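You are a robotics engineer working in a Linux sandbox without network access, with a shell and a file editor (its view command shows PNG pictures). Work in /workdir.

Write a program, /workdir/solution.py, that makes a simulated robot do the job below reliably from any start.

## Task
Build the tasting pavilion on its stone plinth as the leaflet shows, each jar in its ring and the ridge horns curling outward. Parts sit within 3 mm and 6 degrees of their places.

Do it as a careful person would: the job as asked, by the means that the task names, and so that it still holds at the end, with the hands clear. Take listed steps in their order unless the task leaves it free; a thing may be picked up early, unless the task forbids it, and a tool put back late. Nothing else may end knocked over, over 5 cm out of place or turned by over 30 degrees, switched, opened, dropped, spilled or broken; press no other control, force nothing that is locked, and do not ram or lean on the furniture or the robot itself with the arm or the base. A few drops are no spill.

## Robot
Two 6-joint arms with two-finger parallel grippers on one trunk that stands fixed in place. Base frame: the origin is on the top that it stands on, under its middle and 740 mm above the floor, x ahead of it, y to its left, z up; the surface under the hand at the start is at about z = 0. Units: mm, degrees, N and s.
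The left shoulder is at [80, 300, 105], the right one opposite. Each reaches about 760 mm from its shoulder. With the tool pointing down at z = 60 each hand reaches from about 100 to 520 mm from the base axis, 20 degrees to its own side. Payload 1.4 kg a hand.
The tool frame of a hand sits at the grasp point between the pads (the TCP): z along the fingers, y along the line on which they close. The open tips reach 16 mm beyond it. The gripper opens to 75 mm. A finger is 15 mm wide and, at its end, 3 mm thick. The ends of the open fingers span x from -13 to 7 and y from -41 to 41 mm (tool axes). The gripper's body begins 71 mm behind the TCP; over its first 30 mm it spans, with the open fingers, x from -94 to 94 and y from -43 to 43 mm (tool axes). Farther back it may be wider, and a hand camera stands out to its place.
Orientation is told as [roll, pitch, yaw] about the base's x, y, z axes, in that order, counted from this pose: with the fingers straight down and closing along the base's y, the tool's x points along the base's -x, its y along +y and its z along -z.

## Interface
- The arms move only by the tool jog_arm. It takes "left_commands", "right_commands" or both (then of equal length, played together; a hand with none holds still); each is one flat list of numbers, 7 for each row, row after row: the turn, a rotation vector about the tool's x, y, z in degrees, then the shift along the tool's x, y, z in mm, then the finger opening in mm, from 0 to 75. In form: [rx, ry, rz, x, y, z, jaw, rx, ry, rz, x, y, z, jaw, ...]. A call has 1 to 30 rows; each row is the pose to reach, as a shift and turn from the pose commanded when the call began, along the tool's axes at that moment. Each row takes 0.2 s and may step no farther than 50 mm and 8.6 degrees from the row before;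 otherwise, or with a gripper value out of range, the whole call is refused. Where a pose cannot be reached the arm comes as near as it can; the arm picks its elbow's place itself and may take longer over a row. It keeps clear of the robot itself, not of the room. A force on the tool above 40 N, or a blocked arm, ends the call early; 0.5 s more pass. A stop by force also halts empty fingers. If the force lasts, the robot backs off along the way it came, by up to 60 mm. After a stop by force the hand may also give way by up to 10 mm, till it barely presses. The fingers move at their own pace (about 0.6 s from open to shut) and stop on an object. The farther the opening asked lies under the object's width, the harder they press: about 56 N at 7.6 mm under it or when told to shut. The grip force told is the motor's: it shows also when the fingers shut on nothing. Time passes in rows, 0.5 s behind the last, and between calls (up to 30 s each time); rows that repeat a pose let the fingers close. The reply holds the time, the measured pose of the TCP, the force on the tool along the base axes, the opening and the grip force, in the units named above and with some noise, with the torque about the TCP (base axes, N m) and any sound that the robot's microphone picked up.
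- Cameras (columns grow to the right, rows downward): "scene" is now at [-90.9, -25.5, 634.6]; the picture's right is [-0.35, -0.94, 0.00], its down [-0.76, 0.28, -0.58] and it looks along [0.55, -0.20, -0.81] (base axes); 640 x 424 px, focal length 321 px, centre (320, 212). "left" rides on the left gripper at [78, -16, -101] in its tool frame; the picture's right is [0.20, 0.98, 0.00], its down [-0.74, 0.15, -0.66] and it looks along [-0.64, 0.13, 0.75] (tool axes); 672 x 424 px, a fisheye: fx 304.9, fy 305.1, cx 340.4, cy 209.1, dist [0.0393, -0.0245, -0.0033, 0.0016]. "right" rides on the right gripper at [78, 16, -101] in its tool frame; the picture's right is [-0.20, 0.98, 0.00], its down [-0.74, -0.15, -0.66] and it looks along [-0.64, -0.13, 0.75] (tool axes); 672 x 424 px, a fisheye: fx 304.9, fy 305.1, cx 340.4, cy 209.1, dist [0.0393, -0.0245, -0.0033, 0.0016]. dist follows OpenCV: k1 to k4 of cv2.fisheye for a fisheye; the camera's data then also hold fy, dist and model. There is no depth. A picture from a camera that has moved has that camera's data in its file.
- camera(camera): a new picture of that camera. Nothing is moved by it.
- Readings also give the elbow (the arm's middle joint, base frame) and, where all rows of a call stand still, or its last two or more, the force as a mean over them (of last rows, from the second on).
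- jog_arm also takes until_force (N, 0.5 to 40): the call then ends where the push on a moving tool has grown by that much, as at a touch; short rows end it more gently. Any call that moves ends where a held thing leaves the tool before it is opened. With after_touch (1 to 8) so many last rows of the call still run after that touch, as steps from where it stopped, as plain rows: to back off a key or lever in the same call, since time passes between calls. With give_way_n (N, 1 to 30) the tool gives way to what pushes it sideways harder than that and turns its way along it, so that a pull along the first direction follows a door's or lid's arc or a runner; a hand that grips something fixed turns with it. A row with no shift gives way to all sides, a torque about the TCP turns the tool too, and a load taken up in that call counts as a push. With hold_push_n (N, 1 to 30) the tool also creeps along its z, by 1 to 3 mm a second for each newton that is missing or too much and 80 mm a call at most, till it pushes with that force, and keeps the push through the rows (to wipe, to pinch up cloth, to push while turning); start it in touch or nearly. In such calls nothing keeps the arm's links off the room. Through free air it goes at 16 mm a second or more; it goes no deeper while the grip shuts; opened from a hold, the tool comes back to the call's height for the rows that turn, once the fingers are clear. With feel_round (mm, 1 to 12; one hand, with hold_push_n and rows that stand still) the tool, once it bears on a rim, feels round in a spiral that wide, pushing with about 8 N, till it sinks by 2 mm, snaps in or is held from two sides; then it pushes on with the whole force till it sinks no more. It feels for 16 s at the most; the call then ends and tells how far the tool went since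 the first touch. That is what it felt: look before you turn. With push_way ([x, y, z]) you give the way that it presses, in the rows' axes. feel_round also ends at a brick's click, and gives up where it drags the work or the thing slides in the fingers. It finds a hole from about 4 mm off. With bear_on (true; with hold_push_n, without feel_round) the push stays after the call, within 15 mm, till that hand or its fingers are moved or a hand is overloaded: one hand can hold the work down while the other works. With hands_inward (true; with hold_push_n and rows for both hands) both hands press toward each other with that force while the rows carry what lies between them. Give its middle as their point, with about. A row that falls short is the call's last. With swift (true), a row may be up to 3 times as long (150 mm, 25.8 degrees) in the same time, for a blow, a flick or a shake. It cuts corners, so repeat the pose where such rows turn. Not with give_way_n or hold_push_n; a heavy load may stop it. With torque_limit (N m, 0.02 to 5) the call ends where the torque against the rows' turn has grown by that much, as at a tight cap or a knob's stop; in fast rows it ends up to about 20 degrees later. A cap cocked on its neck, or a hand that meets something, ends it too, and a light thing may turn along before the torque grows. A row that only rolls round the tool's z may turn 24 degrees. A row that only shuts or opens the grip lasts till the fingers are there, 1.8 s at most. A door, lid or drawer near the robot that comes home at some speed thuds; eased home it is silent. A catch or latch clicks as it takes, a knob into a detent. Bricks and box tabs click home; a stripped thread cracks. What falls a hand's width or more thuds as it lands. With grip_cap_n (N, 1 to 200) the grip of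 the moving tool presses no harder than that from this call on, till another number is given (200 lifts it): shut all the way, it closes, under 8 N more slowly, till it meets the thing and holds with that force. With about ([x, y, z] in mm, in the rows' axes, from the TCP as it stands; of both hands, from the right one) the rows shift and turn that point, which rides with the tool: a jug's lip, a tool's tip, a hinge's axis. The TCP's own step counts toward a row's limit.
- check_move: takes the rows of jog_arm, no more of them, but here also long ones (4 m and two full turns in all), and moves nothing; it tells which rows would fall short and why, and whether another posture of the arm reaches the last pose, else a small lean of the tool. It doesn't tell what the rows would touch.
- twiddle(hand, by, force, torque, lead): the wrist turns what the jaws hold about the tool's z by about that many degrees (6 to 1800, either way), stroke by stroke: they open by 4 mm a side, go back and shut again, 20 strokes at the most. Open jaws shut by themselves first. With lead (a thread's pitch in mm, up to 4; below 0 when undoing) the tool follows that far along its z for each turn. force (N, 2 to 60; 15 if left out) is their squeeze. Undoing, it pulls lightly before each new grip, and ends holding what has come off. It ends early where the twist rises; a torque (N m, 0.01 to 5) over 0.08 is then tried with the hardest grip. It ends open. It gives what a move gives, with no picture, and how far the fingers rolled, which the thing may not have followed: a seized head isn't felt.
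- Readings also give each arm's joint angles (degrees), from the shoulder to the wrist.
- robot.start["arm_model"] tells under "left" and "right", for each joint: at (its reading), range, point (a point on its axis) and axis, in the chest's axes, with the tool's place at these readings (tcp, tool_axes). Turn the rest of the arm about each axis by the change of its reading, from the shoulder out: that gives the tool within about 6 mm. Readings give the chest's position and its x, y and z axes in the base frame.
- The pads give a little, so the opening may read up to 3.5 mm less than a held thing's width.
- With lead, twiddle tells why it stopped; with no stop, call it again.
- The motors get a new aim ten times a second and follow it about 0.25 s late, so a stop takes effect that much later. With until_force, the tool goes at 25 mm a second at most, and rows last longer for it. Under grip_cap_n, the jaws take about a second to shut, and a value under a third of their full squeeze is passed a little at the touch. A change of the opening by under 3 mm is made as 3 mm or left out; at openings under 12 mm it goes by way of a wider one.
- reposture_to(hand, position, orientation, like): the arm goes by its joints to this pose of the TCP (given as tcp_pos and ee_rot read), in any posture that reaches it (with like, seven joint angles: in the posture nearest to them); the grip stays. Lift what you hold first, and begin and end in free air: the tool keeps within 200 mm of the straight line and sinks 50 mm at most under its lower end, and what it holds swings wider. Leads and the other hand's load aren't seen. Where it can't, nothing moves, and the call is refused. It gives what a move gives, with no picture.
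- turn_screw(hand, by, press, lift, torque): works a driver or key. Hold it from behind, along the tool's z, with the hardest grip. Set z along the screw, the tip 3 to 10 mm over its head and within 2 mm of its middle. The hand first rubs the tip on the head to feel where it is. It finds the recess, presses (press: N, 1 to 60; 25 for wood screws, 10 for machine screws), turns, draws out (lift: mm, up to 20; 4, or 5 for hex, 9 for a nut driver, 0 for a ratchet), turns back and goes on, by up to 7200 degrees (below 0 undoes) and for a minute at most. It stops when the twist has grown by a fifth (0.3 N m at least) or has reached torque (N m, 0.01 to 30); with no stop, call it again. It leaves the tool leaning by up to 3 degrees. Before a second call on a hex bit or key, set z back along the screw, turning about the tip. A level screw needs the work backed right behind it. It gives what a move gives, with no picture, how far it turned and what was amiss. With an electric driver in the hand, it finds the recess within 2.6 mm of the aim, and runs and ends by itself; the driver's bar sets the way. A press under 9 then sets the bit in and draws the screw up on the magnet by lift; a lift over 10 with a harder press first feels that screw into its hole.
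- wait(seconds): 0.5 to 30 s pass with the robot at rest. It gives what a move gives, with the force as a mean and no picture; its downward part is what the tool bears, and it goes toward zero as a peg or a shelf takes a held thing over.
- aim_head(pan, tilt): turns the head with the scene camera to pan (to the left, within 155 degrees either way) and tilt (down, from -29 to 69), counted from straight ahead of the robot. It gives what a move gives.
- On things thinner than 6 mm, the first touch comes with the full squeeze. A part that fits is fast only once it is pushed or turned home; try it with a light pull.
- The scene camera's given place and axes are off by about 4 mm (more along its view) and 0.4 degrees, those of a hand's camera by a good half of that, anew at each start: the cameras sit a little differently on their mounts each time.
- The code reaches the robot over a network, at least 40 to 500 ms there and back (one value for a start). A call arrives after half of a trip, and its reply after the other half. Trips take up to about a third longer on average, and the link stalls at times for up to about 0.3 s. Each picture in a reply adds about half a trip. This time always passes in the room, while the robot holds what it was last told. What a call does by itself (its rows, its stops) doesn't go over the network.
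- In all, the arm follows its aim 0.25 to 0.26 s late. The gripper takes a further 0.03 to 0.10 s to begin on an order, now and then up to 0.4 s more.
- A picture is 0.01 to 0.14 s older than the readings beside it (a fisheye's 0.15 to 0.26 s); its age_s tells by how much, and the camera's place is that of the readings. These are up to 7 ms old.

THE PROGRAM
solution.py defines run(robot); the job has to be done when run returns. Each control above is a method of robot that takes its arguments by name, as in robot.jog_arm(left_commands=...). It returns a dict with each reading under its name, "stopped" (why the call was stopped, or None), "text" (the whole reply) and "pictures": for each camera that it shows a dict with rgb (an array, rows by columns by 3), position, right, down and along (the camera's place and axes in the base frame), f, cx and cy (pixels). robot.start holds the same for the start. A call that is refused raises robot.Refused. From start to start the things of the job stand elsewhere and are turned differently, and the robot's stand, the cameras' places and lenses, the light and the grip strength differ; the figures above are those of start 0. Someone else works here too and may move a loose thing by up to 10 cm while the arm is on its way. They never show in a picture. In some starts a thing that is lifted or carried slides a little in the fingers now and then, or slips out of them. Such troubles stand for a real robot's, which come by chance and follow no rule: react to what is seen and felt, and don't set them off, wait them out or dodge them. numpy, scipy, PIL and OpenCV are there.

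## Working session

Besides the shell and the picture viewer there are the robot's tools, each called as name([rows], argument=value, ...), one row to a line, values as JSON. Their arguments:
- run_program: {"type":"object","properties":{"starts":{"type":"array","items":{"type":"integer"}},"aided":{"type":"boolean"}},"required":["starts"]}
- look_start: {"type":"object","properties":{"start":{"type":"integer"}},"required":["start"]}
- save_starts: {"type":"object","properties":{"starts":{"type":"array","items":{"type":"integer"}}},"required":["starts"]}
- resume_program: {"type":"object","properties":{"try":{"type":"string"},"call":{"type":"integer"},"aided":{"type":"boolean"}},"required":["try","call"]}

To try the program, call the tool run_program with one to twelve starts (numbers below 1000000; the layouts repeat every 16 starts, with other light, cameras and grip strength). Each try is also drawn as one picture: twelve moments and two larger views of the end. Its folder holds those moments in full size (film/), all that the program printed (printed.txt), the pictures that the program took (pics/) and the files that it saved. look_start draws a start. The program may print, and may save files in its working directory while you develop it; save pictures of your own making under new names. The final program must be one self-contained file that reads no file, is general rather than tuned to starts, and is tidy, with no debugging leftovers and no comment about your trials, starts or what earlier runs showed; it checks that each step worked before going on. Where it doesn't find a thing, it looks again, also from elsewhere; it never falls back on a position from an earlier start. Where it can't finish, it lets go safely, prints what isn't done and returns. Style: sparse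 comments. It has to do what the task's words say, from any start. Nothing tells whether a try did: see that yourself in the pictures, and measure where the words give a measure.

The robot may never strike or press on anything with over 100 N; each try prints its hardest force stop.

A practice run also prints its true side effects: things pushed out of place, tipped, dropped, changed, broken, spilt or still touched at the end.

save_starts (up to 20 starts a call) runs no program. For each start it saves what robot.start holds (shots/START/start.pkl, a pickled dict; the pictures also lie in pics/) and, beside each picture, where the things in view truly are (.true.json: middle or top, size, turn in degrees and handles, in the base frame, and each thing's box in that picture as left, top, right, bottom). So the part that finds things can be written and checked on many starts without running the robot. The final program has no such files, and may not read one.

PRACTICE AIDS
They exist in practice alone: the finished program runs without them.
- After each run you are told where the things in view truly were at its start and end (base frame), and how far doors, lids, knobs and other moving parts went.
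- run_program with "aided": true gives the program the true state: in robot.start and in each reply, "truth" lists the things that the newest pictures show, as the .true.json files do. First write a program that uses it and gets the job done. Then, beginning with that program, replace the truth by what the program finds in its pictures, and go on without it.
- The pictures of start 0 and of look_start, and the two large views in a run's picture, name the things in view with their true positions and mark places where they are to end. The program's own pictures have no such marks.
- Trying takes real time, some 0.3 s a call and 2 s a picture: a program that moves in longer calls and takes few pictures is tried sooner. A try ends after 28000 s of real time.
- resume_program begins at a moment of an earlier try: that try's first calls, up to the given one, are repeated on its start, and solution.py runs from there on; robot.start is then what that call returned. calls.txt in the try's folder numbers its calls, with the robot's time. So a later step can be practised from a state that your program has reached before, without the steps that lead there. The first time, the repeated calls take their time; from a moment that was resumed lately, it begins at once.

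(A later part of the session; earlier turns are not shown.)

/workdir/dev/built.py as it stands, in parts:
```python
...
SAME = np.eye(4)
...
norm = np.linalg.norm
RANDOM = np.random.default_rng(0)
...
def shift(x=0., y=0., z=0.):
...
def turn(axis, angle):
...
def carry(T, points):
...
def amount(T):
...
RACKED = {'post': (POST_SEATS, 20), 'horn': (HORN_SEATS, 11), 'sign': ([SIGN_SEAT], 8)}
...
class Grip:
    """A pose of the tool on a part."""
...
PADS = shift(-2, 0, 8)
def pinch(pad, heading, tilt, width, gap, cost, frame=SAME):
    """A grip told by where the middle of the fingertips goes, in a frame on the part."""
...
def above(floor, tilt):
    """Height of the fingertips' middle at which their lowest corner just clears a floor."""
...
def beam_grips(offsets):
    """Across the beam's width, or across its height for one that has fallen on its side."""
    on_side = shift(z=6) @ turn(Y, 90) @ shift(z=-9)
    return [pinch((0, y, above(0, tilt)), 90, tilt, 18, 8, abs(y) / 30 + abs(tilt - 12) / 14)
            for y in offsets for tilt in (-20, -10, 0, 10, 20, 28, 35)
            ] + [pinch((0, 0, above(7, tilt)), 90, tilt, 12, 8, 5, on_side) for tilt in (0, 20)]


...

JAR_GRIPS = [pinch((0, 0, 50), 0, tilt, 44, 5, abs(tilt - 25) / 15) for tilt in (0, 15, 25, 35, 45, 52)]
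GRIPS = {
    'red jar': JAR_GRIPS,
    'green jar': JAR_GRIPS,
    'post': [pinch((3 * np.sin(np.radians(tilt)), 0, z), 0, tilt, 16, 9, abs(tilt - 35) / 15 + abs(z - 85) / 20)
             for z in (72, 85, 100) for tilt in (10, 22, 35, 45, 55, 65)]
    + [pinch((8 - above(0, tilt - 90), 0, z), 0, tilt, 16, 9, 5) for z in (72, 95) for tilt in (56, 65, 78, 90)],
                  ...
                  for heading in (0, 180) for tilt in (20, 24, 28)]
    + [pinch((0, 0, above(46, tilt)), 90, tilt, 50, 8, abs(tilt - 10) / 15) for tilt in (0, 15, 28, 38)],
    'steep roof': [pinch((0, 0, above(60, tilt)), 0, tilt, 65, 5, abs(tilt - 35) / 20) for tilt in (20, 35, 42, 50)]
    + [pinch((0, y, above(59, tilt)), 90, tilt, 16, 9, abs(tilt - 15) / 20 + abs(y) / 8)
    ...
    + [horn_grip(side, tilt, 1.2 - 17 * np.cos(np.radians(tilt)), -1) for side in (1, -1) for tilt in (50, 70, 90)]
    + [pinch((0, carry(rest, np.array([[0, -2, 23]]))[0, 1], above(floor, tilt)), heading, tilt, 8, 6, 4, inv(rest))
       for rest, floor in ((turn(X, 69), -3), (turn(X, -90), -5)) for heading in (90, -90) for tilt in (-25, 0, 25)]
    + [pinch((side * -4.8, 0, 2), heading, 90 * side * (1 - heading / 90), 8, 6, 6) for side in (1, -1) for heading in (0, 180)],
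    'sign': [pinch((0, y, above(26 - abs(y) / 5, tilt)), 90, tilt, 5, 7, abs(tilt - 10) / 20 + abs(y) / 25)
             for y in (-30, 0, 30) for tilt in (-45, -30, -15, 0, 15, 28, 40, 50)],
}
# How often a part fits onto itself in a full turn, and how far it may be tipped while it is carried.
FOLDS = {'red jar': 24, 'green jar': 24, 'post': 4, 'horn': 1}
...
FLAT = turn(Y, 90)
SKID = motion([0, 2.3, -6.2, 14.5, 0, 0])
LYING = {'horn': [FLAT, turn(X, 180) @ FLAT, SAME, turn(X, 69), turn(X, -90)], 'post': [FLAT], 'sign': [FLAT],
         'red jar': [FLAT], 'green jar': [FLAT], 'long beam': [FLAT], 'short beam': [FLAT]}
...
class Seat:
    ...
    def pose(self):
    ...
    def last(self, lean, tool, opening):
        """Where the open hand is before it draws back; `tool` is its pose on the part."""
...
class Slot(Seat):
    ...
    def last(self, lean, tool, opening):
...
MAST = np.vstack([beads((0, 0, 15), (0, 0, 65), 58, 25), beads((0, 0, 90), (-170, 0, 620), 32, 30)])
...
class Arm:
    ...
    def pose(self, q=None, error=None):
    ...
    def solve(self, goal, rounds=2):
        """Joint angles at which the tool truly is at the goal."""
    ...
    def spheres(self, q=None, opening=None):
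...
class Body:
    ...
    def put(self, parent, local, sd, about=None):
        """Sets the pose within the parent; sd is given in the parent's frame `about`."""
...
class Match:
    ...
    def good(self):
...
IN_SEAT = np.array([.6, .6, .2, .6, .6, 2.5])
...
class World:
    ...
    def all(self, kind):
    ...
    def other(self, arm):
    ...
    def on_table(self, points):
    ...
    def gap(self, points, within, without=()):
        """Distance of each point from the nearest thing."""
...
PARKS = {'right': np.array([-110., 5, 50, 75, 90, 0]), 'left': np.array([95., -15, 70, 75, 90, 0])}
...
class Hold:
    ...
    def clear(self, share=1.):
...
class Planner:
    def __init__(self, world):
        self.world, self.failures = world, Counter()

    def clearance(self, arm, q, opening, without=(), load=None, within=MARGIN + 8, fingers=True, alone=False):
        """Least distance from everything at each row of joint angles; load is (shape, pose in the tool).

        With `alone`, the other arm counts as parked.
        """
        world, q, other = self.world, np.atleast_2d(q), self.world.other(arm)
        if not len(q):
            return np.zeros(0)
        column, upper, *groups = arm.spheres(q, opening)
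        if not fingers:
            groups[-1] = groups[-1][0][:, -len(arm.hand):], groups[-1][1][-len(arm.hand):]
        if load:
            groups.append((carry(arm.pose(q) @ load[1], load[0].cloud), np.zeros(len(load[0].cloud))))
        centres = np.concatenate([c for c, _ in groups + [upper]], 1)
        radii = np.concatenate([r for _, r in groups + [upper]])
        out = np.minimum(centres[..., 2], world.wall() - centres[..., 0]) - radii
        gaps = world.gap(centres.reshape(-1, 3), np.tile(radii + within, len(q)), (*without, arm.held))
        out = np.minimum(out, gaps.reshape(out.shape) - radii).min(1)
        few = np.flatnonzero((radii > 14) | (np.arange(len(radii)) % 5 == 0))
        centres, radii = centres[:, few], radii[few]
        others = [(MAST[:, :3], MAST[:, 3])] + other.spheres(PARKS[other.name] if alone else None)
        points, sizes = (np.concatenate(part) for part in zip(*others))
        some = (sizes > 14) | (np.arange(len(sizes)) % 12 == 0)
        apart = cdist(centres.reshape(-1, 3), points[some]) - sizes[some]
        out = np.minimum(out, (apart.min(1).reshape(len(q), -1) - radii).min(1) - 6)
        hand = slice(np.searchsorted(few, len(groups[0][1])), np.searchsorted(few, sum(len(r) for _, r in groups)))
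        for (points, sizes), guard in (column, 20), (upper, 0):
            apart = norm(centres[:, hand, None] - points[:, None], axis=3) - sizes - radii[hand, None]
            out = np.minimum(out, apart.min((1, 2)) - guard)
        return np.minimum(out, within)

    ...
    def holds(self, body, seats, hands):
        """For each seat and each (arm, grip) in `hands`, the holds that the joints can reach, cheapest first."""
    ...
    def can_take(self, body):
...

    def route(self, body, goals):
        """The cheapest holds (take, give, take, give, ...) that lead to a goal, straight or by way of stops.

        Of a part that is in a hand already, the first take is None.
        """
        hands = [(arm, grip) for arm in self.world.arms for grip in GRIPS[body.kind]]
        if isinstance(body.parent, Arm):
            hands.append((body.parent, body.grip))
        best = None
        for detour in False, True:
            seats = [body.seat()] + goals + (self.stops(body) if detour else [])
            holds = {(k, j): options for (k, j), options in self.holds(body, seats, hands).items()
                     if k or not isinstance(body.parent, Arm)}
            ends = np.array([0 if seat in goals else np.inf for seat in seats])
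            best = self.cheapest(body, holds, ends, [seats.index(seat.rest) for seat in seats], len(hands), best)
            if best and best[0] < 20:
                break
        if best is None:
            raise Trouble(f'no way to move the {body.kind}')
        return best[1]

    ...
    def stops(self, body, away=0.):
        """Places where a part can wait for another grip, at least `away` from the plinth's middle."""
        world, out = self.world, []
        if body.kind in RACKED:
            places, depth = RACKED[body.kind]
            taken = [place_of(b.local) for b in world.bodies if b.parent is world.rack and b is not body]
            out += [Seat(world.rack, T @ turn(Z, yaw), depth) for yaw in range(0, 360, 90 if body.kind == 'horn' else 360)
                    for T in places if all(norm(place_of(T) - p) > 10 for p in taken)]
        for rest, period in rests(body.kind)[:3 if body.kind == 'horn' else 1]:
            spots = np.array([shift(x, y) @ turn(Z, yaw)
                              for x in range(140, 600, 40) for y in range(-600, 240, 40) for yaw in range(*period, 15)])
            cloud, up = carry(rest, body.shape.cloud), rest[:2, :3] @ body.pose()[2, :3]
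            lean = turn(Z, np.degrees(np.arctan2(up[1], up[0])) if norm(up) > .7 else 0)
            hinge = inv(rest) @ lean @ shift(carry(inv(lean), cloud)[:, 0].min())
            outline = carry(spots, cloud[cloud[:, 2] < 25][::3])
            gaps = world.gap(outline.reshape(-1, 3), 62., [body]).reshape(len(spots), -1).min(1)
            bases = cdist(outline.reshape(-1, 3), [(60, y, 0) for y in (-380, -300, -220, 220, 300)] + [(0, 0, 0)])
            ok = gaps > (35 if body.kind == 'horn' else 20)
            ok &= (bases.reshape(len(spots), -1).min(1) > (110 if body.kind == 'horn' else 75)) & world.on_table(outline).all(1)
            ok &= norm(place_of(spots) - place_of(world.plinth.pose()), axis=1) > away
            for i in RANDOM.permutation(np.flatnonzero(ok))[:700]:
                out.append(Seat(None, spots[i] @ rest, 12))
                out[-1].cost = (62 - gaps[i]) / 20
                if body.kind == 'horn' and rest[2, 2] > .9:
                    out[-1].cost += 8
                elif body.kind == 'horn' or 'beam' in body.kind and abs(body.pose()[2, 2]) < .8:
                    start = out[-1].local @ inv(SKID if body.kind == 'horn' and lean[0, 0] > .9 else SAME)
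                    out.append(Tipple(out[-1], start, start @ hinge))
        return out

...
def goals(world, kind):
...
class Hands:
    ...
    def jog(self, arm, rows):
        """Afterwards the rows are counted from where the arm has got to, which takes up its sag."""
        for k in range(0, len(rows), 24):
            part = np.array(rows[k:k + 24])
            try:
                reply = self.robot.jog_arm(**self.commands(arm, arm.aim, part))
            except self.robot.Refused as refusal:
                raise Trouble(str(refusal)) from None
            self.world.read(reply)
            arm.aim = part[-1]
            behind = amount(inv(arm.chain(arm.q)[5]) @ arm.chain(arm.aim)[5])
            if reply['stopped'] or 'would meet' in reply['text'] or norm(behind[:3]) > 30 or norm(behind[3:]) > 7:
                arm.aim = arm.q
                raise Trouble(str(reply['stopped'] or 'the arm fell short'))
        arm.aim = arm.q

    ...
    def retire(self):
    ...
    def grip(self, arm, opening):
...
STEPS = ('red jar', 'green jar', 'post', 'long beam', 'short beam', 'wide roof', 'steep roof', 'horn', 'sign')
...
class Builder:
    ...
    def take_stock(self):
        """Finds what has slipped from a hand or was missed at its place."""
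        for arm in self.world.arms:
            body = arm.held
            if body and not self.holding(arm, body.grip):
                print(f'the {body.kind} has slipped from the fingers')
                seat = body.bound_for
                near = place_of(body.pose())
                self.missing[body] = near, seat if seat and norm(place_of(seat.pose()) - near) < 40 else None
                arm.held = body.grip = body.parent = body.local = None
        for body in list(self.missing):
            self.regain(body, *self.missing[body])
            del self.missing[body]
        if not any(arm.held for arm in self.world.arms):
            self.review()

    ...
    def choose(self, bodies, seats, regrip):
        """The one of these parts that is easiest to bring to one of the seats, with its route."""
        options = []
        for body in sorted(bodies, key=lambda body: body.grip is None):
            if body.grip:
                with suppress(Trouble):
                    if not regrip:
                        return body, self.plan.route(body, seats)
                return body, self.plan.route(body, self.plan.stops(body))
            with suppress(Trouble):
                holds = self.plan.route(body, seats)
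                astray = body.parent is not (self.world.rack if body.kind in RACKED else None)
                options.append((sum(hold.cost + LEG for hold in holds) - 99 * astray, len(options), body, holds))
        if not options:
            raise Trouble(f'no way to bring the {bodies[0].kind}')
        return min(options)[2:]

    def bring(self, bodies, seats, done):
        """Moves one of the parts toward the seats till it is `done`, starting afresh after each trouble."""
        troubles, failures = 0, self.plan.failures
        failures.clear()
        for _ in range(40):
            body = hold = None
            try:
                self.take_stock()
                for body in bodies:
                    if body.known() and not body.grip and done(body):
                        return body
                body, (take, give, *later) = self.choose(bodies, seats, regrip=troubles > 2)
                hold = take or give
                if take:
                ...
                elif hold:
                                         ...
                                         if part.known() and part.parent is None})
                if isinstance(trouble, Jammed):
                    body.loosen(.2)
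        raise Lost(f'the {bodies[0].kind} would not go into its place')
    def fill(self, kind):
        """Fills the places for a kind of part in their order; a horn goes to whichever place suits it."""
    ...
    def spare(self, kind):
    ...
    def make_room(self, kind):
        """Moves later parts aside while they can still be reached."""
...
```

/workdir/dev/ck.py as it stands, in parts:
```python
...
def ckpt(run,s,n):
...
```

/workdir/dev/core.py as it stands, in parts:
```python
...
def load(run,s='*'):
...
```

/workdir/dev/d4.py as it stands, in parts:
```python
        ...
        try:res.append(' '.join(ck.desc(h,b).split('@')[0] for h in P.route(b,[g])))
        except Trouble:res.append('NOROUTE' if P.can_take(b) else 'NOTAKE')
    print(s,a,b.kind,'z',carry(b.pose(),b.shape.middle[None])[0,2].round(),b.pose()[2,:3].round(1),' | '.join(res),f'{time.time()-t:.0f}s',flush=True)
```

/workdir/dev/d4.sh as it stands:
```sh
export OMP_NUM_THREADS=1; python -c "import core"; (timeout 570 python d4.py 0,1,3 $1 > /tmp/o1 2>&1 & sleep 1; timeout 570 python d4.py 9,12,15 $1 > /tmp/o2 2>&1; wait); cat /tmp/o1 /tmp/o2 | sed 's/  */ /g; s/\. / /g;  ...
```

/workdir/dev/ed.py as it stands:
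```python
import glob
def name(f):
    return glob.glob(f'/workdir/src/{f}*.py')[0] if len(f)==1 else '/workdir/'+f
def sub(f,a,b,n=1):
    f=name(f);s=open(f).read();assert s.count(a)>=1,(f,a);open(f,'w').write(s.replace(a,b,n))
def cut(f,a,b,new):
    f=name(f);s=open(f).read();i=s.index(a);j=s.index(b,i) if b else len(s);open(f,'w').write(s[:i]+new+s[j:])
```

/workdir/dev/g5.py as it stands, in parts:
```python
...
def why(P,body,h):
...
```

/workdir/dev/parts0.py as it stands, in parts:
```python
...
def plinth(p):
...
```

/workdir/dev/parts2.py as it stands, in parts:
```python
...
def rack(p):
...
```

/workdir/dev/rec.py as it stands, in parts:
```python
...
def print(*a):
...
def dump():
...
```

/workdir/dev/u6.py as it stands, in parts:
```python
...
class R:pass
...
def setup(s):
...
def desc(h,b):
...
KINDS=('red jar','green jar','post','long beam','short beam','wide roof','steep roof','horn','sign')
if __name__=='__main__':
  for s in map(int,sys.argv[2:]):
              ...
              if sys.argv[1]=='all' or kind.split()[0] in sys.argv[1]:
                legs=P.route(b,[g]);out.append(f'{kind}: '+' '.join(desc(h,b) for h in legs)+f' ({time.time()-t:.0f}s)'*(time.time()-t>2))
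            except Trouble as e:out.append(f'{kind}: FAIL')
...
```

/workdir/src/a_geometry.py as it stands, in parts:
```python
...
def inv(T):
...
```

```bash
cd /workdir/dev && cat > t2.py <<'E'
from g5 import *
import g5,ck
g5.desc=lambda h,b:ck.desc(h,b).split('@')[0]
B,W,P=ck.ckpt(20,67,715);kind='sign';b=W.all(kind)[0]
H=P.holds(b,B.goals[kind],[(a,g) for a in W.arms[1:] for g in GRIPS[kind]])
print('; '.join(why(P,b,h) for hs in H.values() for h in hs))
errs=[]
for f in sorted(glob.glob('../runs/0[12]*/log.pkl')):
    if int(f.split('/')[2][:3])<14:continue
    try:L=pickle.load(open(f,'rb'))
    except Exception:continue
    if len(L)>80 and len(L[-1]['pre']['err'][0])==31:errs.append((f.split('/')[2],L[-1]['pre']['err']))
pickle.dump(errs,open('errs.pkl','wb'));E=np.array([e for _,e in errs]);print(len(errs),len({n.split('_')[1] for n,_ in errs}))
for k in 0,1:print(E[:,k,:14].mean(0),'\n',E[:,k,:14].std(0))
E
python t2.py | sed 's/  */ /g'; for s in $(seq 0 15); do python - <<P
import json,glob
d={t['name']:t['centre'] for f in glob.glob('../shots/$s/pics/*.true.json') for t in json.load(open(f))['things']}
print($s,d.get('stone plinth'),end='; ')
P
done
```

```text
l5:infl23 room5@4 -33.6(self)@0; l5:infl21 room4@4 -35.8(self)@4; l6:infl21 room30@4 -29.2(self)@0; l6:infl23 room31@4 -33.4(self)@0; l7:9l21 room50@4 -21.2(self)@0; l7:7l23 room51@4 -24.6(self)@0; l14:infl21 room15@4 -45.3(self)@4; l14:infl23 room16@4 -37.0(self)@4; l15:infl21 room35@4 -26.5(self)@0; l15:infl23 room36@4 -30.8(self)@0; l23:infl21 room22@4 -40.5(self)@4; l23:infl23 room23@4 -35.8(self)@4
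34 28
[ 0.11 0.09 0.06 0.42 -0.11 -0.62 0.05 0.07 0.14 7.57 -0.27 -2.61 -0.03 -0.98] 
 [ 0.31 0.29 0.35 2.08 0.89 2.55 0.01 0.04 0.1 10.32 2.62 1.44 0.1 0.31]
[-0.07 0.18 0.22 -0.05 -1.29 -1. 0.04 0.02 0.34 2.93 -1.73 -1.94 0.01 -0.99] 
 [ 0.47 0.27 0.35 2.46 1.04 2.91 0.01 0.06 0.12 10.22 3.15 1.61 0.18 0.28]
0 [307.0, -300.0, 21.0]; 1 [307.0, -250.0, 21.0]; 2 [307.0, -200.0, 21.0]; 3 [257.0, -300.0, 21.0]; 4 [307.0, -250.0, 21.0]; 5 [307.0, -200.0, 21.0]; 6 None; 7 [307.0, -300.0, 21.0]; 8 [307.0, -200.0, 21.0]; 9 [257.0, -200.0, 21.0]; 10 [307.0, -150.0, 21.0]; 11 None; 12 [307.0, -200.0, 21.0]; 13 [307.0, -300.0, 21.0]; 14 [257.0, -200.0, 21.0]; 15 [307.0, -200.0, 21.0]; 
```

```bash
cd /workdir/dev && cat > t2.py <<'E'
from g5 import *
import g5,ck
g5.desc=lambda h,b:f'{h.cost:.0f}'
B,W,P=ck.ckpt(20,67,715);kind='sign';b=W.all(kind)[0]
for a in W.arms:a.q=PARKS[a.name]
for y in (-38,-30,-20,-10,0):
  for tilt in (34,40,50,58,66):
    g=pinch((0, y, above(26 - abs(y) / 5, tilt)), 90, tilt, 5, 7,0)
    o=[]
    for seat in b.seat(),B.goals[kind][0]:
        H=P.holds(b,[seat],[(W.arms[1],g)])
        o.append('; '.join(why(P,b,h) for hs in H.values() for h in hs))
    print(y,tilt,' | '.join(o))
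E
python t2.py | sed 's/  */ /g; s/room//g'
```

```text
-38 34 inf 26@1 -23.8(self)@3 | inf 21@4 -7.3(self)@0; inf 22@4 -10.4(self)@0
-38 40 inf 21@1 -27.9(self)@4 | inf 34@4 0.6(self)@0; inf 35@4 -2.1(self)@0
-38 50 inf 12@1 -24.2(self)@4 | 6 54@4 2.7(hand-wideroof)@2; 3 55@4 5.8(hand-wideroof)@2
-38 58 inf 5@1 -17.2(self)@4 | inf 69@4 -6.0(hand-rack)@0; inf 68@0 -6.4(hand-rack)@0
-38 66 | inf 56@0 -23.3(hand-rack)@0; inf 55@0 -24.1(hand-rack)@0
-30 34 inf 28@1 -16.1(self)@2 | inf 17@4 -11.6(self)@0; inf 18@4 -15.0(self)@0
-30 40 inf 22@1 -20.4(self)@4 | inf 30@4 -4.4(self)@0; inf 31@4 -7.5(self)@0
-30 50 inf 13@1 -17.6(self)@4 | 6 50@4 2.8(hand-wideroof)@2; 3 51@4 5.6(hand-wideroof)@3
-30 58 inf 6@1 -10.7(self)@4 | inf 65@4 -4.4(hand-rack)@0; inf 66@4 -4.8(hand-rack)@0
-30 66 | inf 58@0 -20.9(hand-rack)@0; inf 57@0 -21.7(hand-rack)@0
-20 34 inf 30@1 -6.4(self)@2 | inf 12@4 -15.7(self)@0; inf 13@4 -19.4(self)@0
-20 40 inf 24@1 -10.8(self)@4 | inf 25@4 -9.9(self)@0; inf 26@4 -13.3(self)@0
-20 50 inf 15@1 -9.4(self)@4 | 6 45@4 2.4(self)@0; inf 46@4 -0.4(self)@0
-20 58 inf 7@1 -2.5(self)@4 | inf 60@4 -2.3(hand-rack)@0; inf 61@4 -2.8(hand-rack)@0
-20 66 | inf 59@0 -15.6(hand-rack)@0; inf 58@0 -15.4(hand-rack)@0
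-10 34 5 31@1 3.4(self)@2 | inf 7@4 -18.0(self)@0; inf 8@4 -22.1(self)@0
-10 40 inf 26@1 -1.1(self)@4 | inf 20@4 -13.9(self)@0; inf 21@4 -17.8(self)@0
-10 50 inf 16@1 -0.9(self)@4 | inf 40@4 -3.7(self)@0; inf 41@4 -6.8(self)@0
-10 58 3 9@1 6.2(self)@4 | inf 55@4 -0.3(hand-rack)@0; inf 56@4 -0.8(hand-rack)@0
-10 66 | inf 61@0 -6.7(hand-rack)@0; inf 60@0 -6.7(hand-rack)@0
0 34 1 33@1 13.2(self)@0 | 
0 40 2 28@1 8.7(self)@4 | inf 15@4 -16.3(self)@0; inf 16@4 -20.5(self)@0
0 50 2 18@1 8.0(self)@4 | inf 35@4 -8.7(self)@0; inf 36@4 -12.2(self)@0
0 58 1 10@1 15.5(hand-table)@0 | inf 51@4 -0.0(self)@0; inf 51@4 -3.0(self)@0
0 66 inf 2@1 -6.2(hand-table)@1 | inf 63@0 -4.7(hand-rack)@0; inf 62@0 -4.7(hand-rack)@0
```

```bash
cd /workdir/dev && cat > t3.py <<'E'
from g5 import *
import g5,ck
g5.desc=lambda h,b:f'{h.cost:.0f}'
B,W,P=ck.ckpt(20,13,500);kind='steep roof';b=W.all(kind)[0];R=W.arms[0]
for a in W.arms:a.q=PARKS[a.name]
for tilt in (42,50,58,66,74):
    g=pinch((0, 0, above(60, tilt)), 0, tilt, 65, 5,0)
    o=[str(R.solve(b.pose()@g.pose))]
    for seat in b.seat(),B.goals[kind][0]:
        H=P.holds(b,[seat],[(R,g)])
        o.append('; '.join(why(P,b,h) for hs in H.values() for h in hs))
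    print(tilt,' | '.join(o))
E
python t3.py | sed 's/  */ /g; s/room//g'; for r in ../runs/01[5-8]_start{3,19,35,51}; do [ -d $r ] && awk '/^== sign/{f=1} f' $r/story.txt | grep -m1 route; done
```

```text
42 (array([-38.65, 69.99, 13.76, 60.94, 72.86, -18.13]), np.float64(-10.821806795580642)) | | 1 16@4 24.0(fore-greenjar)@0
50 (array([-39.55, 59.14, 37.94, 39.94, 69.27, -16.05]), np.float64(4.353076406395758)) | inf 0@4 -6.6(upper-wideroof)@4 | 1 25@4 24.0(fore-greenjar)@0
58 (array([-40.58, 50.54, 59.38, 19.15, 65.82, -13.39]), np.float64(18.805247310624708)) | 1 15@4 24.0(fore-greenjar)@0 | 1 35@0 24.0(fore-greenjar)@0
66 (array([-41.54, 46.75, 72.73, 1.23, 62.74, -9.98]), np.float64(32.04480535356896)) | 1 29@4 18.0(hand-table)@0 | 1 29@0 24.0(fore-greenjar)@0
74 (array([-42.38, 45.74, 82.23, -16.1 , 60.2 , -5.8 ]), np.float64(43.32727406838612)) | inf 41@4 -3.3(hand-table)@0 | 1 25@0 24.0(fore-greenjar)@0awk: fatal: cannot open file `../runs/015_start3/story.txt' for reading: No such file or directory
```

```bash
cd /workdir/dev && cat > e2.py <<'E'
from ed import *
sub('b','for tilt in (20, 35, 42, 50)]','for tilt in (20, 35, 42, 50, 58, 66)]')
sub('b',"for tilt in (0, 15, 25, 35, 45, 52)]","for tilt in (0, 15, 25, 35, 45, 52, 59)]")
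sub('b',"for tilt in (0, 15, 28, 38)],","for tilt in (0, 15, 28, 38, 48)],")
sub('b',"for tilt in (-20, -10, 0, 10, 20, 28, 35)","for tilt in (-20, -10, 0, 10, 20, 28, 35, 44)")
sub('b',"'sign': [FLAT],","'sign': [SAME, FLAT],")
sub('f',"if body.kind == 'horn' and rest[2, 2] > .9:","if body.kind in RACKED and rest[2, 2] > .9:")
E
python e2.py; cat > mc.py <<'E'
from u6 import *
import ck,built
ERRS=pickle.load(open('errs.pkl','rb'))
class Dry(Builder):
    def __init__(s,W):
        s.world,s.plan=W,Planner(W);s.goals={k:goals(W,k) for k in STEPS};s.placed={};s.notes=[]
    def bring(s,bodies,seats,done):
        try:
            body,holds=s.choose(bodies,seats,False)
        except Trouble:
            s.notes.append(f'FAIL {bodies[0].kind} {amount(bodies[0].pose())[[0,1,5]].round()} take={s.plan.can_take(bodies[0])}');body=bodies[0]
            s.fail=pickle.dumps([(b.pose()) for b in s.world.bodies]);seat=seats[0]
            if s.stop:raise
        else:
            seat=holds[-1].seat
            if max(h.cost for h in holds)>14 or len(holds)>4 or not seat.parent or body.kind=='sign' and len(holds)>2:s.notes.append(body.kind+' '+' '.join(ck.desc(h,body).split('@')[0] for h in holds)+' aside'*(not seat.parent))
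        body.put(seat.parent,seat.rest.local,IN_SEAT);body.depth=seat.depth
        return body
def case(s,k,stop=False):
    rng=np.random.default_rng(s*1000+k);W=setup(s);B=Dry(W);B.stop=stop
    for a in W.arms:
        a.error=ERRS[rng.integers(len(ERRS))][1][a.name=='left'].copy();a.error[25:]=0
    for b in W.bodies:
        if b.parent is None and b is not W.leaflet:b.local=shift(*rng.normal(0,2,2))@b.local
    if k%2:
        loose=[b for b in W.bodies if b.parent is None and b.kind in STEPS];b=loose[rng.integers(len(loose))]
        for _ in range(200):
            a=rng.uniform(0,6.28);T=shift(*rng.uniform(40,100)*np.array([np.cos(a),np.sin(a)]))@b.local@turn(Z,rng.uniform(-20,20));c=carry(T,b.shape.cloud)
            if W.gap(c,20.,[b]).min()>12 and W.on_table(c).all() and cdist(c,[(60,300,0),(60,-300,0),(0,0,0)]).min()>110:b.local=T;B.notes.append(f'({b.kind} moved)');break
    return B,W
def play(B):
    for kind in STEPS:B.make_room(kind);B.fill(kind)
if __name__=='__main__':
  for k in range(*map(int,sys.argv[2].split(':'))):
    for s in map(int,sys.argv[1].split(',')):
        t=time.time();B,W=case(s,k);play(B)
        if any(not n.startswith('(') for n in B.notes):print(s,k,f'{time.time()-t:.0f}s','; '.join(B.notes),flush=True)
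E
cat > mc.sh <<'E'
export OMP_NUM_THREADS=1; python -c "import core"; (timeout ${2:-560} python mc.py 0,2,4,6,8,10,12,14 $1 > /tmp/o1 2>&1 & sleep 1; timeout ${2:-560} python mc.py 1,3,5,7,9,11,13,15 $1 > /tmp/o2 2>&1; wait); cat /tmp/o1 /tmp/o2 | sed 's/  */ /g; s/\. / /g; s/\.\]/]/g' | sort -n
E
time bash mc.sh 0:4
```

```text
1 0 9s horn l6:0 l6:2 r5:-0 r5:4l45 r29:3 r29:4
1 1 7s (short beam moved); horn l6:0 l6:2 r5:-0 r5:4l45 r29:3 r29:4
1 2 8s horn l6:0 l6:2 r5:-0 r5:4l45 r29:3 r29:4
1 3 8s (short beam moved); horn l6:0 l6:2 r5:-0 r5:4l45 r29:3 r29:4
2 0 12s horn l5:-0 l5:0 r5:0 r5:4l45 r24:3 r24:3; horn l6:1 l6:1 r5:0 r5:4l45 r29:3 r29:4
3 0 10s horn l5:-0 l5:1 r5:-0 r5:4l45 r29:3 r29:5; sign l12:-0 l12:8 l7:11 l7:6l23
3 1 9s (long beam moved); horn l5:-0 l5:1 r5:-0 r5:4l45 r29:3 r29:6; sign l12:-0 l12:8 l7:11 l7:6l23
3 2 11s horn l6:0 l6:3 r5:-0 r5:4l45 r28:5 r28:6; FAIL sign [137 40 18] take=True
3 3 10s (green jar moved); sign l12:-0 l12:8 l7:11 l7:6l23
6 1 11s (short beam moved); FAIL red jar [ 163 -354 -128] take=False; sign l11:0 l11:8 l13:8 l13:4l23
11 0 20s horn l5:-0 l5:0 r5:0 r5:4l45 r29:3 r29:8
11 1 21s (short beam moved); horn l5:-0 l5:-0 r1:-0 r1:5l45 r27:7 r27:8
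12 2 9s FAIL short beam [545 62 0] take=False
15 2 5s steep roof r16:4 r16:2 aside; horn l5:-0 l5:-0 r5:0 r5:-0 l17:3 l17:5
real	4m26.957s
user	8m48.083s
sys	0m0.392s
```

```bash
cd /workdir/dev && cat > mw.py <<'E'
from mc import *
import g5
g5.desc=lambda h,b:ck.desc(h,b).split('@')[0]
def failing(s,k):
    B,W=case(s,k,True)
    try:play(B)
    except Trouble:pass
    kind=[k for k in STEPS if B.spare(k)][0];return B,W,B.plan,B.spare(kind)[0]
def explain(B,W,P,b,which,arms='rl',n=900):
    for name,seat in [('here',b.seat())]+[('goal',g) for g in B.goals[b.kind]]:
        if name in which:
            H=P.holds(b,[seat],[(a,g) for a in W.arms if a.name[0] in arms for g in GRIPS[b.kind]])
            print(' ',name,'; '.join(g5.why(P,b,h) for hs in H.values() for h in hs).replace('room','')[:n])
if __name__=='__main__':
    for a in sys.argv[1:]:
        s,k,w,arms=a.split('/');explain(*failing(int(s),int(k)),w,arms)
E
python mw.py 3/2/goal/l 6/1/here/rl 12/2/here/rl
```

```text
  goal l5:infl23 4@4 -36.7(self)@0; l5:infl21 3@4 -34.3(self)@0; l6:infl21 28@4 -14.5(self)@0; l6:infl23 29@4 -17.2(self)@0; l7:infl21 48@4 0.4(self)@0; l7:infl23 49@4 -1.7(self)@0; l14:infl21 13@4 -30.8(self)@4; l14:infl23 14@4 -34.5(self)@4; l15:infl21 34@4 -18.9(self)@0; l15:infl23 35@4 -22.2(self)@0; l23:infl21 20@4 -36.1(self)@4; l23:infl23 21@4 -40.1(self)@4
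  here r0:inf 16@4 -34.0(self)@0; r0:inf 16@4 -21.6(self)@0; r0:inf 16@4 -24.4(self)@0; r0:inf 16@4 -8.6(self)@0; r0:inf 15@4 -14.7(self)@0; r0:inf 16@4 -11.3(self)@2; r0:inf 14@4 -26.6(self)@0; r0:inf 15@4 -22.2(self)@2; r0:inf 13@4 -33.6(self)@0; r0:inf 14@4 -29.3(self)@2; r0:inf 12@4 -32.7(self)@0; r0:inf 12@4 -29.8(self)@2; r0:inf 10@4 -28.4(self)@0; r0:inf 11@4 -24.7(self)@2; r0:inf 8@4 -30.7(self)@0; r0:inf 9@4 -27.2(self)@2; r0:inf 6@4 -41.8(self)@0; r0:inf 7@4 -37.8(self)@0; r1:inf 19@0 -52.2(self)@0; r1:inf 19@0 -34.7(self)@1; r1:inf 19@4 -32.3(self)@0; r1:inf 19@4 -20.3(self)@0; r1:inf 17@4 -27.4(self)@1; r1:inf 18@4 -25.9(self)@1; r1:inf 15@4 -37.6(self)@1; r1:inf 15@4 -31.1(self)@2; r1:inf 12@4 -39.9(self)@1; r1:inf 13@4 -35.3(self)@2; r1:inf 10@4 -32.7(self)@0; r1:inf 10@4 -31.7(self)@2; r1:inf 7@4 -27.3(self)@1; r1:inf 7@4 -25.4(self)@0; r1:inf 2@0 -25.4(self)@0; r2:inf 9@0 -50.2(
  here r40:inf 13@0 -41.0(hand-table)@0; r41:inf 5@0 -41.0(hand-table)@0; l5:inf 5@4 -0.0(handF-leaflet)@0; l6:inf 10@4 -0.1(handF-leaflet)@0; l7:inf 15@4 -4.7(wrist-leaflet)@0; l8:inf 6@4 -9.8(wrist-leaflet)@0; l14:inf 8@4 -0.1(handF-leaflet)@0; l15:inf 14@4 -2.0(wrist-leaflet)@0; l16:inf 9@4 -11.2(wrist-leaflet)@0; l22:inf 6@4 -0.1(handF-leaflet)@0; l23:inf 13@4 -0.1(handF-leaflet)@0; l24:inf 10@4 -12.6(wrist-leaflet)@0; l31:inf 11@4 -0.1(handF-leaflet)@0; l32:inf 12@4 -14.0(wrist-leaflet)@0; l33:inf 6@4 -7.9(wrist-leaflet)@0; l39:inf 9@4 -0.1(handF-leaflet)@0; l40:inf 4@0 -41.0(hand-table)@0
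```

```bash
cd /workdir/dev && cat > t4.py <<'E'
from mw import *
def pair(W,arm,q,opening):
    names=['col','upper','fore','wrist','neck','hand'];o=[];S=arm.spheres(q,opening)
    others=[('mast',(MAST[:,:3],MAST[:,3]))]+[('o'+n,g) for n,g in zip(names,W.other(arm).spheres())]
    for n,(c,r) in list(zip(names,S))[1:]:
        for m,(d,s) in others+([('col',S[0]),('upper',S[1])] if n in('wrist','neck','hand') else []):
            D=cdist(c,d)-r[:,None]-s;i,j=np.unravel_index(D.argmin(),D.shape);o.append((round(D.min()-(20 if m=='col' else 0 if m=='upper' else 6),1),n,m,carry(inv(arm.pose(q)),c[i][None])[0].round()))
    return min(o,key=lambda x:x[0])
if __name__=='__main__':
  for s,k,goal in(3,2,1),(6,1,0):
    B,W,P,b=failing(s,k)
    H=P.holds(b,[B.goals[b.kind][0] if goal else b.seat()],[(a,g) for a in W.arms for g in GRIPS[b.kind]])
    o=[(pair(W,h.arm,h.arm.solve(h.last())[0],h.grip.opening),h) for hs in H.values() for h in hs];o.sort(key=lambda x:-x[0][0])
    for p,h in o[:5]:print(p,g5.why(P,b,h),h.arm.solve(h.last())[0].round())
E
python t4.py | sed 's/np.float64//; s/array//; s/  */ /g'; grep -n "def pointing" -A4 ../src/a_geometry.py
```

```text
((-4.0), 'hand', 'ocol', ([-87., -33., -72.])) l7:infl21 room48@4 0.4(self)@0 [-82. 34. 91. 2. 78. 36.]
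((-6.5), 'hand', 'ocol', ([-87., -33., -72.])) l7:infl23 room49@4 -1.7(self)@0 [-83. 35. 92. 1. 77. 38.]
((-18.6), 'hand', 'ocol', ([-87., -33., -72.])) l6:infl21 room28@4 -14.5(self)@0 [-84. 40. 76. 21. 73. 33.]
((-21.9), 'hand', 'ocol', ([-87., -33., -72.])) l6:infl23 room29@4 -17.2(self)@0 [-84. 40. 77. 20. 71. 34.]
((-24.3), 'hand', 'upper', ([ 91., 16., -116.])) r17:infl21 room9@4 -25.0(self)@4 [-79. -10. 144. 72. 58. -4.]
((12.7), 'hand', 'ocol', ([-17., -37., -28.])) l6:inf room7@4 -12.8(hand-plinth)@0 [-75. 59. 48. 18. 122. 21.]
((-0.7), 'hand', 'ocol', ([ 7., -50., -49.])) l6:inf room17@4 -0.8(self)@3 [-78. 52. 62. 7. 107. 10.]
((-2.7), 'hand', 'ocol', ([ 7., -52., -54.])) l5:inf room4@4 -1.5(self)@2 [-78. 59. 45. 24. 105. 12.]
((-8.6), 'hand', 'col', ([ 87., 16., -110.])) r0:inf room16@4 -8.6(self)@0 [-38. -28. 140. 66. 91. 16.]
((-11.6), 'hand', 'col', ([ 7., -48., -44.])) r0:inf room16@4 -11.3(self)@2 [-42. -29. 141. 67. 91. 27.]
109:def pointing(heading, tilt):
110-    """Tool turned from straight down toward a heading, with the camera on the lower side."""
111-    return turn(Z, heading) @ turn(Y, -np.asarray(tilt)) @ DOWN
112-
113-
```

```bash
cd /workdir/dev && cat > e3.py <<'E'
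from ed import *
sub('b',"for y in (-30, 0, 30) for tilt in (-45, -30, -15, 0, 15, 28, 40, 50)],","for y in (-37, -28, 0, 30) for tilt in (-45, -30, -15, 0, 15, 28, 40, 46, 52)],")
cut('b',"\n    + [pinch((0, carry(rest, np.array([[0, -2, 23]]))","\n    'sign': [pinch",",")
sub('b',"# How often a part fits","""# Pairs of faces: a frame whose y runs from one to the other, the width, and the x and z that a fingertip may have.
ACROSS, UPRIGHT = turn(Z, 90), turn(Z, 90) @ turn(X, 90)
FACES = {
    'jar': [(SAME, 44, (-7, 7), (25, 58))],
    'post': [(SAME, 16, (-7, 7), (20, 105))],
    'long beam': [(ACROSS, 18, (-70, 70), (0, 12)), (shift(z=6) @ UPRIGHT, 12, (-55, 55), (-8, 8))],
    'short beam': [(ACROSS, 18, (-55, 55), (0, 12)), (shift(z=6) @ UPRIGHT, 12, (-35, 35), (-8, 8))],
    'wide roof': [(ACROSS, 50, (-15, 15), (55, 61))],
    'steep roof': [(SAME, 65, (-7, 7), (62, 74)), (ACROSS, 16, (-25, 25), (66, 74))],
    'horn': [(ACROSS, 8, (-11, 5), (15, 29)), (ACROSS, 8, (-5, 5), (1, 15)), (SAME, 8, (-6, 6), (0, 4)),
             (turn(X, 35) @ shift(y=10.3), 12, (-7, 7), (20, 29)), (turn(X, 107) @ shift(y=16.5), 35, (-7, 7), (-2, 2))],
    'sign': [(ACROSS, 5, (-40, 40), (10, 38))],
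}
# How often a part fits""")
sub('f',"self.world, self.failures = world, Counter()","self.world, self.failures, self.wary = world, Counter(), 0.")
sub('f',"""        others = [(MAST[:, :3], MAST[:, 3])] + other.spheres(PARKS[other.name] if alone else None)
        points, sizes = (np.concatenate(part) for part in zip(*others))
        some = (sizes > 14) | (np.arange(len(sizes)) % 12 == 0)
        apart = cdist(centres.reshape(-1, 3), points[some]) - sizes[some]
        out = np.minimum(out, (apart.min(1).reshape(len(q), -1) - radii).min(1) - 6)
""","""        others = [(MAST[:, :3], MAST[:, 3])] + other.spheres(PARKS[other.name] if alone else None)
        points, sizes = (np.concatenate(part) for part in zip(*others))
        guards = np.repeat((6, 6, 6, 28, 20, 14, 10), [len(r) for _, r in others])
        some = (sizes > 14) | (np.arange(len(sizes)) % 12 == 0)
        apart = cdist(centres.reshape(-1, 3), points[some]) - (sizes + guards)[some]
        out = np.minimum(out, (apart.min(1).reshape(len(q), -1) - radii).min(1) - self.wary)
""")
sub('f',"apart.min((1, 2)) - guard)","apart.min((1, 2)) - guard - self.wary)")
sub('f',"With `alone`, the other arm counts as parked.","With `alone`, the other arm counts as parked. `wary` is a further berth that is given to the robot itself.")
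cut('f',"        best = None\n        for detour in","            holds = {(k, j)","""        best = None
        for effort in range(3):
            if effort == 2 and not body.grip:
                hands += self.improvised(body)
            seats = [body.seat()] + goals + (self.stops(body) if effort else [])
""")
sub('f',"if best and best[0] < 20:","if best and best[0] < 20 + 40 * effort:")
sub('f',"    def route(self",'''    def improvised(self, body, count=1500):
        """Further (arm, grip) pairs for a part that lies awkwardly, drawn at random from its pairs of faces."""
        out, folds = [], FOLDS.get(body.kind, 2)
        faces = FACES['jar' if 'jar' in body.kind else body.kind]
        for arm, gap, (frame, width, xs, zs) in itertools.product(self.world.arms, (7, 3.5), faces):
            x, z = RANDOM.uniform(-.5, .5, (2, count))
            pads = shift(np.mean(xs) + x * np.ptp(xs), 0, np.mean(zs) + z * np.ptp(zs))
            poses = (turn(Z, RANDOM.integers(folds, size=count) * 360 / folds) @ frame @ pads
                     @ turn(Y, RANDOM.uniform(0, 360, count)) @ turn(Z, RANDOM.choice((0, 180), count)) @ inv(PADS))
            q, room = arm.solve(body.pose() @ poses)
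            opening, some = min(width + 2 * gap, 75.), np.flatnonzero(room > 3)
            for i in some[self.clearance(arm, q[some], opening, within=2., alone=True) > 1.2][:10]:
                out.append((arm, Grip(poses[i], width, opening, 6 - gap / 2 + 5 * np.hypot(x[i], z[i]))))
        return out

    def route(self''')
sub('g',"""            if reply['stopped'] or 'would meet' in reply['text'] or norm(behind[:3]) > 30 or norm(behind[3:]) > 7:
""","""            crowded = 'would meet' in reply['text']
            self.plan.wary += 10 * crowded
            if reply['stopped'] or crowded or norm(behind[:3]) > 30 or norm(behind[3:]) > 7:
""")
sub('h',"""        if not options:
""","""        if not options:
            self.plan.wary = max(self.plan.wary - 4, -12)
""")
sub('h',"""        failures.clear()
""","""        failures.clear()
        self.plan.wary = 0.
""")
sub('h',"""                if isinstance(trouble, Jammed):
""","""                if troubles % 7 == 0:
                    self.hands.retire()
                if isinstance(trouble, Jammed):
""")
sub('h',"""        for arm in self.world.arms:
            with suppress(Trouble):
                if arm.held:
                    self.bring([arm.held], self.plan.stops(arm.held), lambda body: True)
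        self.hands.retire()
""","""        for arm in self.world.arms:
            with suppress(Trouble):
                if arm.held:
                    self.bring([arm.held], self.plan.stops(arm.held), lambda body: True)
        self.hands.retire()
""")
E
python e3.py; sed -i "s/res.append('NOROUTE' if P.can_take(b) else 'NOTAKE')/res.append('NOROUTE' if P.can_take(b) else f'NOTAKE{len(P.improvised(b))}')/" d4.py; time bash d4.sh
```

```text
12 99 green jar z 23 [ 1 0.3 -0 ] r*:5 r*:5 1s
15 101 green jar z 23 [ 0.6 -0.8 -0 ] r*:6 r*:8 3s
3 105 green jar z 29 [1 0.2 0.2] r*:4 r*:5 1s
0 28 horn z 10 [-0 1 0.1] NOTAKE30 | NOTAKE40 38s
1 28 horn z 15 [-1 0 0] NOTAKE8 | l*:9 l*:8 r20:8 r20:18 r17:18 r17:5 13s
12 28 horn z 5 [-0 0.9 0.4] l*:11 l*:14l45 r24:4 r24:3 | l*:9 l*:12l45 r29:5 r29:4 23s
15 28 horn z 10 [0 1 0.1] NOTAKE38 | NOTAKE32 38s
15 58 horn z 5 [0 0.9 0.4] NOTAKE6 | NOTAKE5 10s
3 28 horn z 5 [0 0.9 0.4] NOTAKE1 | NOTAKE0 14s
3 58 horn z 4 [-1 -0.1 -0.1] NOTAKE0 | NOTAKE0 14s
9 45 horn z 4 [-1 0 0] r24:5 r24:11 | NOROUTE 17s
0 73 long beam z 6 [ 0 -0 1] r27:-0 r27:7l6 0s
1 78 long beam z 21 [ 0.1 0.1 -1 ] NOTAKE40 2s
12 69 long beam z 17 [-0 0.1 -1 ] NOTAKE40 2s
15 71 long beam z 6 [0 0 1] r27:-0 r27:4l6 0s
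3 78 long beam z 20 [1 0.1 0 ] r*:4 r*:8l45 r26:1 r26:6l6 2s
9 65 long beam z 6 [-0 -0 1] r27:0 r27:4l6 0s
0 18 post z 58 [ 0.2 0.5 -0.8] NOTAKE40 11s
0 48 post z 70 [0 0 1] r8:-0 r8:-0 0s
1 18 post z 18 [ 1 -0 0] NOTAKE0 2s
1 48 post z 23 [-0.9 -0.4 0.2] l25:6 l25:5 r23:7 r23:5 3s
12 18 post z 18 [-1 0 0] r*:7 r*:6 r22:6 r22:5 10s
12 48 post z 25 [-0.1 1 0.2] r24:7 r24:6 r23:6 r23:5 4s
15 18 post z 80 [0.2 0 1 ] r8:3 r8:-1 0s
15 48 post z 79 [-0 0 1] r8:-0 r8:-1 0s
3 18 post z 29 [0 1 0.1] NOTAKE31 13s
3 48 post z 80 [0 0 1] r14:1 r14:0 0s
9 18 post z 8 [1 0 0] NOTAKE0 2s
9 35 post z 8 [ 1 -0 0] l*:5 l*:6 l23:7 l23:5 10s
0 63 red jar z 43 [ 0.7 0.7 -0 ] r*:3 r*:5 1s
1 68 red jar z 23 [-1 -0 -0] r*:4 r*:6 r2:1 r2:-1 1s
12 59 red jar z 21 [ 1 -0.1 0 ] NOTAKE20 2s
0 38 sign z 35 [0 0 1] l25:2 l25:4l23 0s
1 38 sign z 40 [0.6 0 0.8] l23:1 l23:5l23 0s
12 38 sign z 18 [-0.9 0.3 -0.2] NOTAKE0 2s
15 38 sign z 43 [-0 0 1] l22:1 l22:4l23 0s
3 38 sign z 43 [0 0 1] l17:3 l17:6l23 0s
15 81 steep roof z 37 [-0 0 1] r2:1 r2:1 0s
1 95 wide roof z 31 [ 0 -0 1] r4:0 r4:0 0s
12 89 wide roof z 38 [-0.3 0 1 ] r4:1 r4:1 0s
15 91 wide roof z 31 [-0 0 1] r4:-0 r4:1 0s
real	2m7.938s
user	4m0.674s
sys	0m1.012s
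```

```bash
cd /workdir/dev && cat > d5.py <<'E'
from d4 import *
g5.desc=lambda h,b:f'{h.arm.name[0]}{h.cost:.0f}'
for a in sys.argv[1:]:
    s,i=a.split('/');W,P,b,G=case(s,int(i));print(a,b.kind,carry(b.pose(),b.shape.middle[None])[0].round(),'in rack',carry(inv(W.rack.pose())@b.pose(),b.shape.middle[None])[0].round(),'in plinth',carry(inv(W.plinth.pose())@b.pose(),b.shape.middle[None])[0].round(),'gap',W.gap(carry(b.pose(),b.shape.cloud),30.,[b]).min().round(1))
    hands=P.improvised(b);H=P.holds(b,[b.seat()],hands);good=[];bad=Counter()
    for (k,j),hs in H.items():
        for h in hs:
            if abs(h.fold-SAME).max()<1e-6:
                w=g5.why(P,b,h)
                if h.cost<99:good.append(j)
                else:bad[w.split('(')[1]+('+' if float(w.split()[2].split('(')[0])>1 else '')]+=1
    print('  ',len(hands),'good',len(good),Counter(hands[j][1].width for j in good),dict(bad))
    if good:
        S=P.stops(b);H=P.holds(b,S,[hands[j] for j in good]);print('   stops',len(S),Counter((j,type(S[k]).__name__) for k,j in H).most_common(5))
E
python d5.py 0/28 15/28 15/58 3/28 3/58 0/18 3/18 1/18 9/18 12/59 | sed 's/  */ /g'
```

```text
0/28 horn [258. -95. 10.] in rack [ -12. -133. 10.] in plinth [-49. 205. 10.] gap 0.3
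 35 good 32 Counter({8: 32}) {'hand-wideroof)@4': 3}
 stops 3504 [((7, 'Tipple'), 419), ((9, 'Tipple'), 418), ((6, 'Tipple'), 414), ((0, 'Tipple'), 413), ((10, 'Tipple'), 411)]
15/28 horn [310. 16. 10.] in rack [ 10. -131. 10.] in plinth [ 3. 216. 10.] gap 0.4
 35 good 28 Counter({8: 28}) {'hand-wideroof)@4': 5, 'hand-wideroof)@3': 1, 'hand-longbeam)@4': 1}
 stops 3504 [((0, 'Tipple'), 403), ((1, 'Tipple'), 403), ((23, 'Tipple'), 165), ((9, 'Tipple'), 161), ((12, 'Tipple'), 161)]
15/58 horn [286. -46. 5.] in rack [ -5. -194. 5.] in plinth [-21. 154. 5.] gap 12.4
 8 good 0 Counter() {'hand-wideroof)@4': 7, 'hand-wideroof)@3': 1}
3/28 horn [ 206. -150. 5.] in rack [ -21. -143. 5.] in plinth [-51. 150. 5.] gap -0.2
 0 good 0 Counter() {}
3/58 horn [ 161. -159. 4.] in rack [ -66. -138. 4.] in plinth [-96. 141. 4.] gap 4.6
 0 good 0 Counter() {}
0/18 post [276. -37. 58.] in rack [ 7. -75. 58.] in plinth [-31. 263. 58.] gap -3.7
 40 good 37 Counter({16: 37}) {}
 stops 701 [((5, 'Seat'), 356), ((6, 'Seat'), 307), ((24, 'Seat'), 126), ((2, 'Seat'), 109), ((3, 'Seat'), 104)]
3/18 post [ 256. -199. 29.] in rack [ 11. -205. 29.] in plinth [ -1. 101. 29.] gap -12.9
 27 good 27 Counter({16: 27}) {}
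 stops 701 [((14, 'Seat'), 383), ((3, 'Seat'), 373), ((11, 'Seat'), 372), ((9, 'Seat'), 370), ((19, 'Seat'), 367)]
1/18 post [170. 90. 18.] in rack [-4. 55. 18.] in plinth [-137. 340. 18.] gap 1.0
 0 good 0 Counter() {}
9/18 post [247. 62. 8.] in rack [ 61. -22. 8.] in plinth [-10. 262. 8.] gap 7.7
 0 good 0 Counter() {}
12/59 red jar [ 265. -474. 21.] in rack [ 176. -530. 21.] in plinth [ -42. -274. 21.] gap 3.3
 20 good 18 Counter({44: 18}) {}
 stops 69 [((6, 'Seat'), 69), ((1, 'Seat'), 68)]
```

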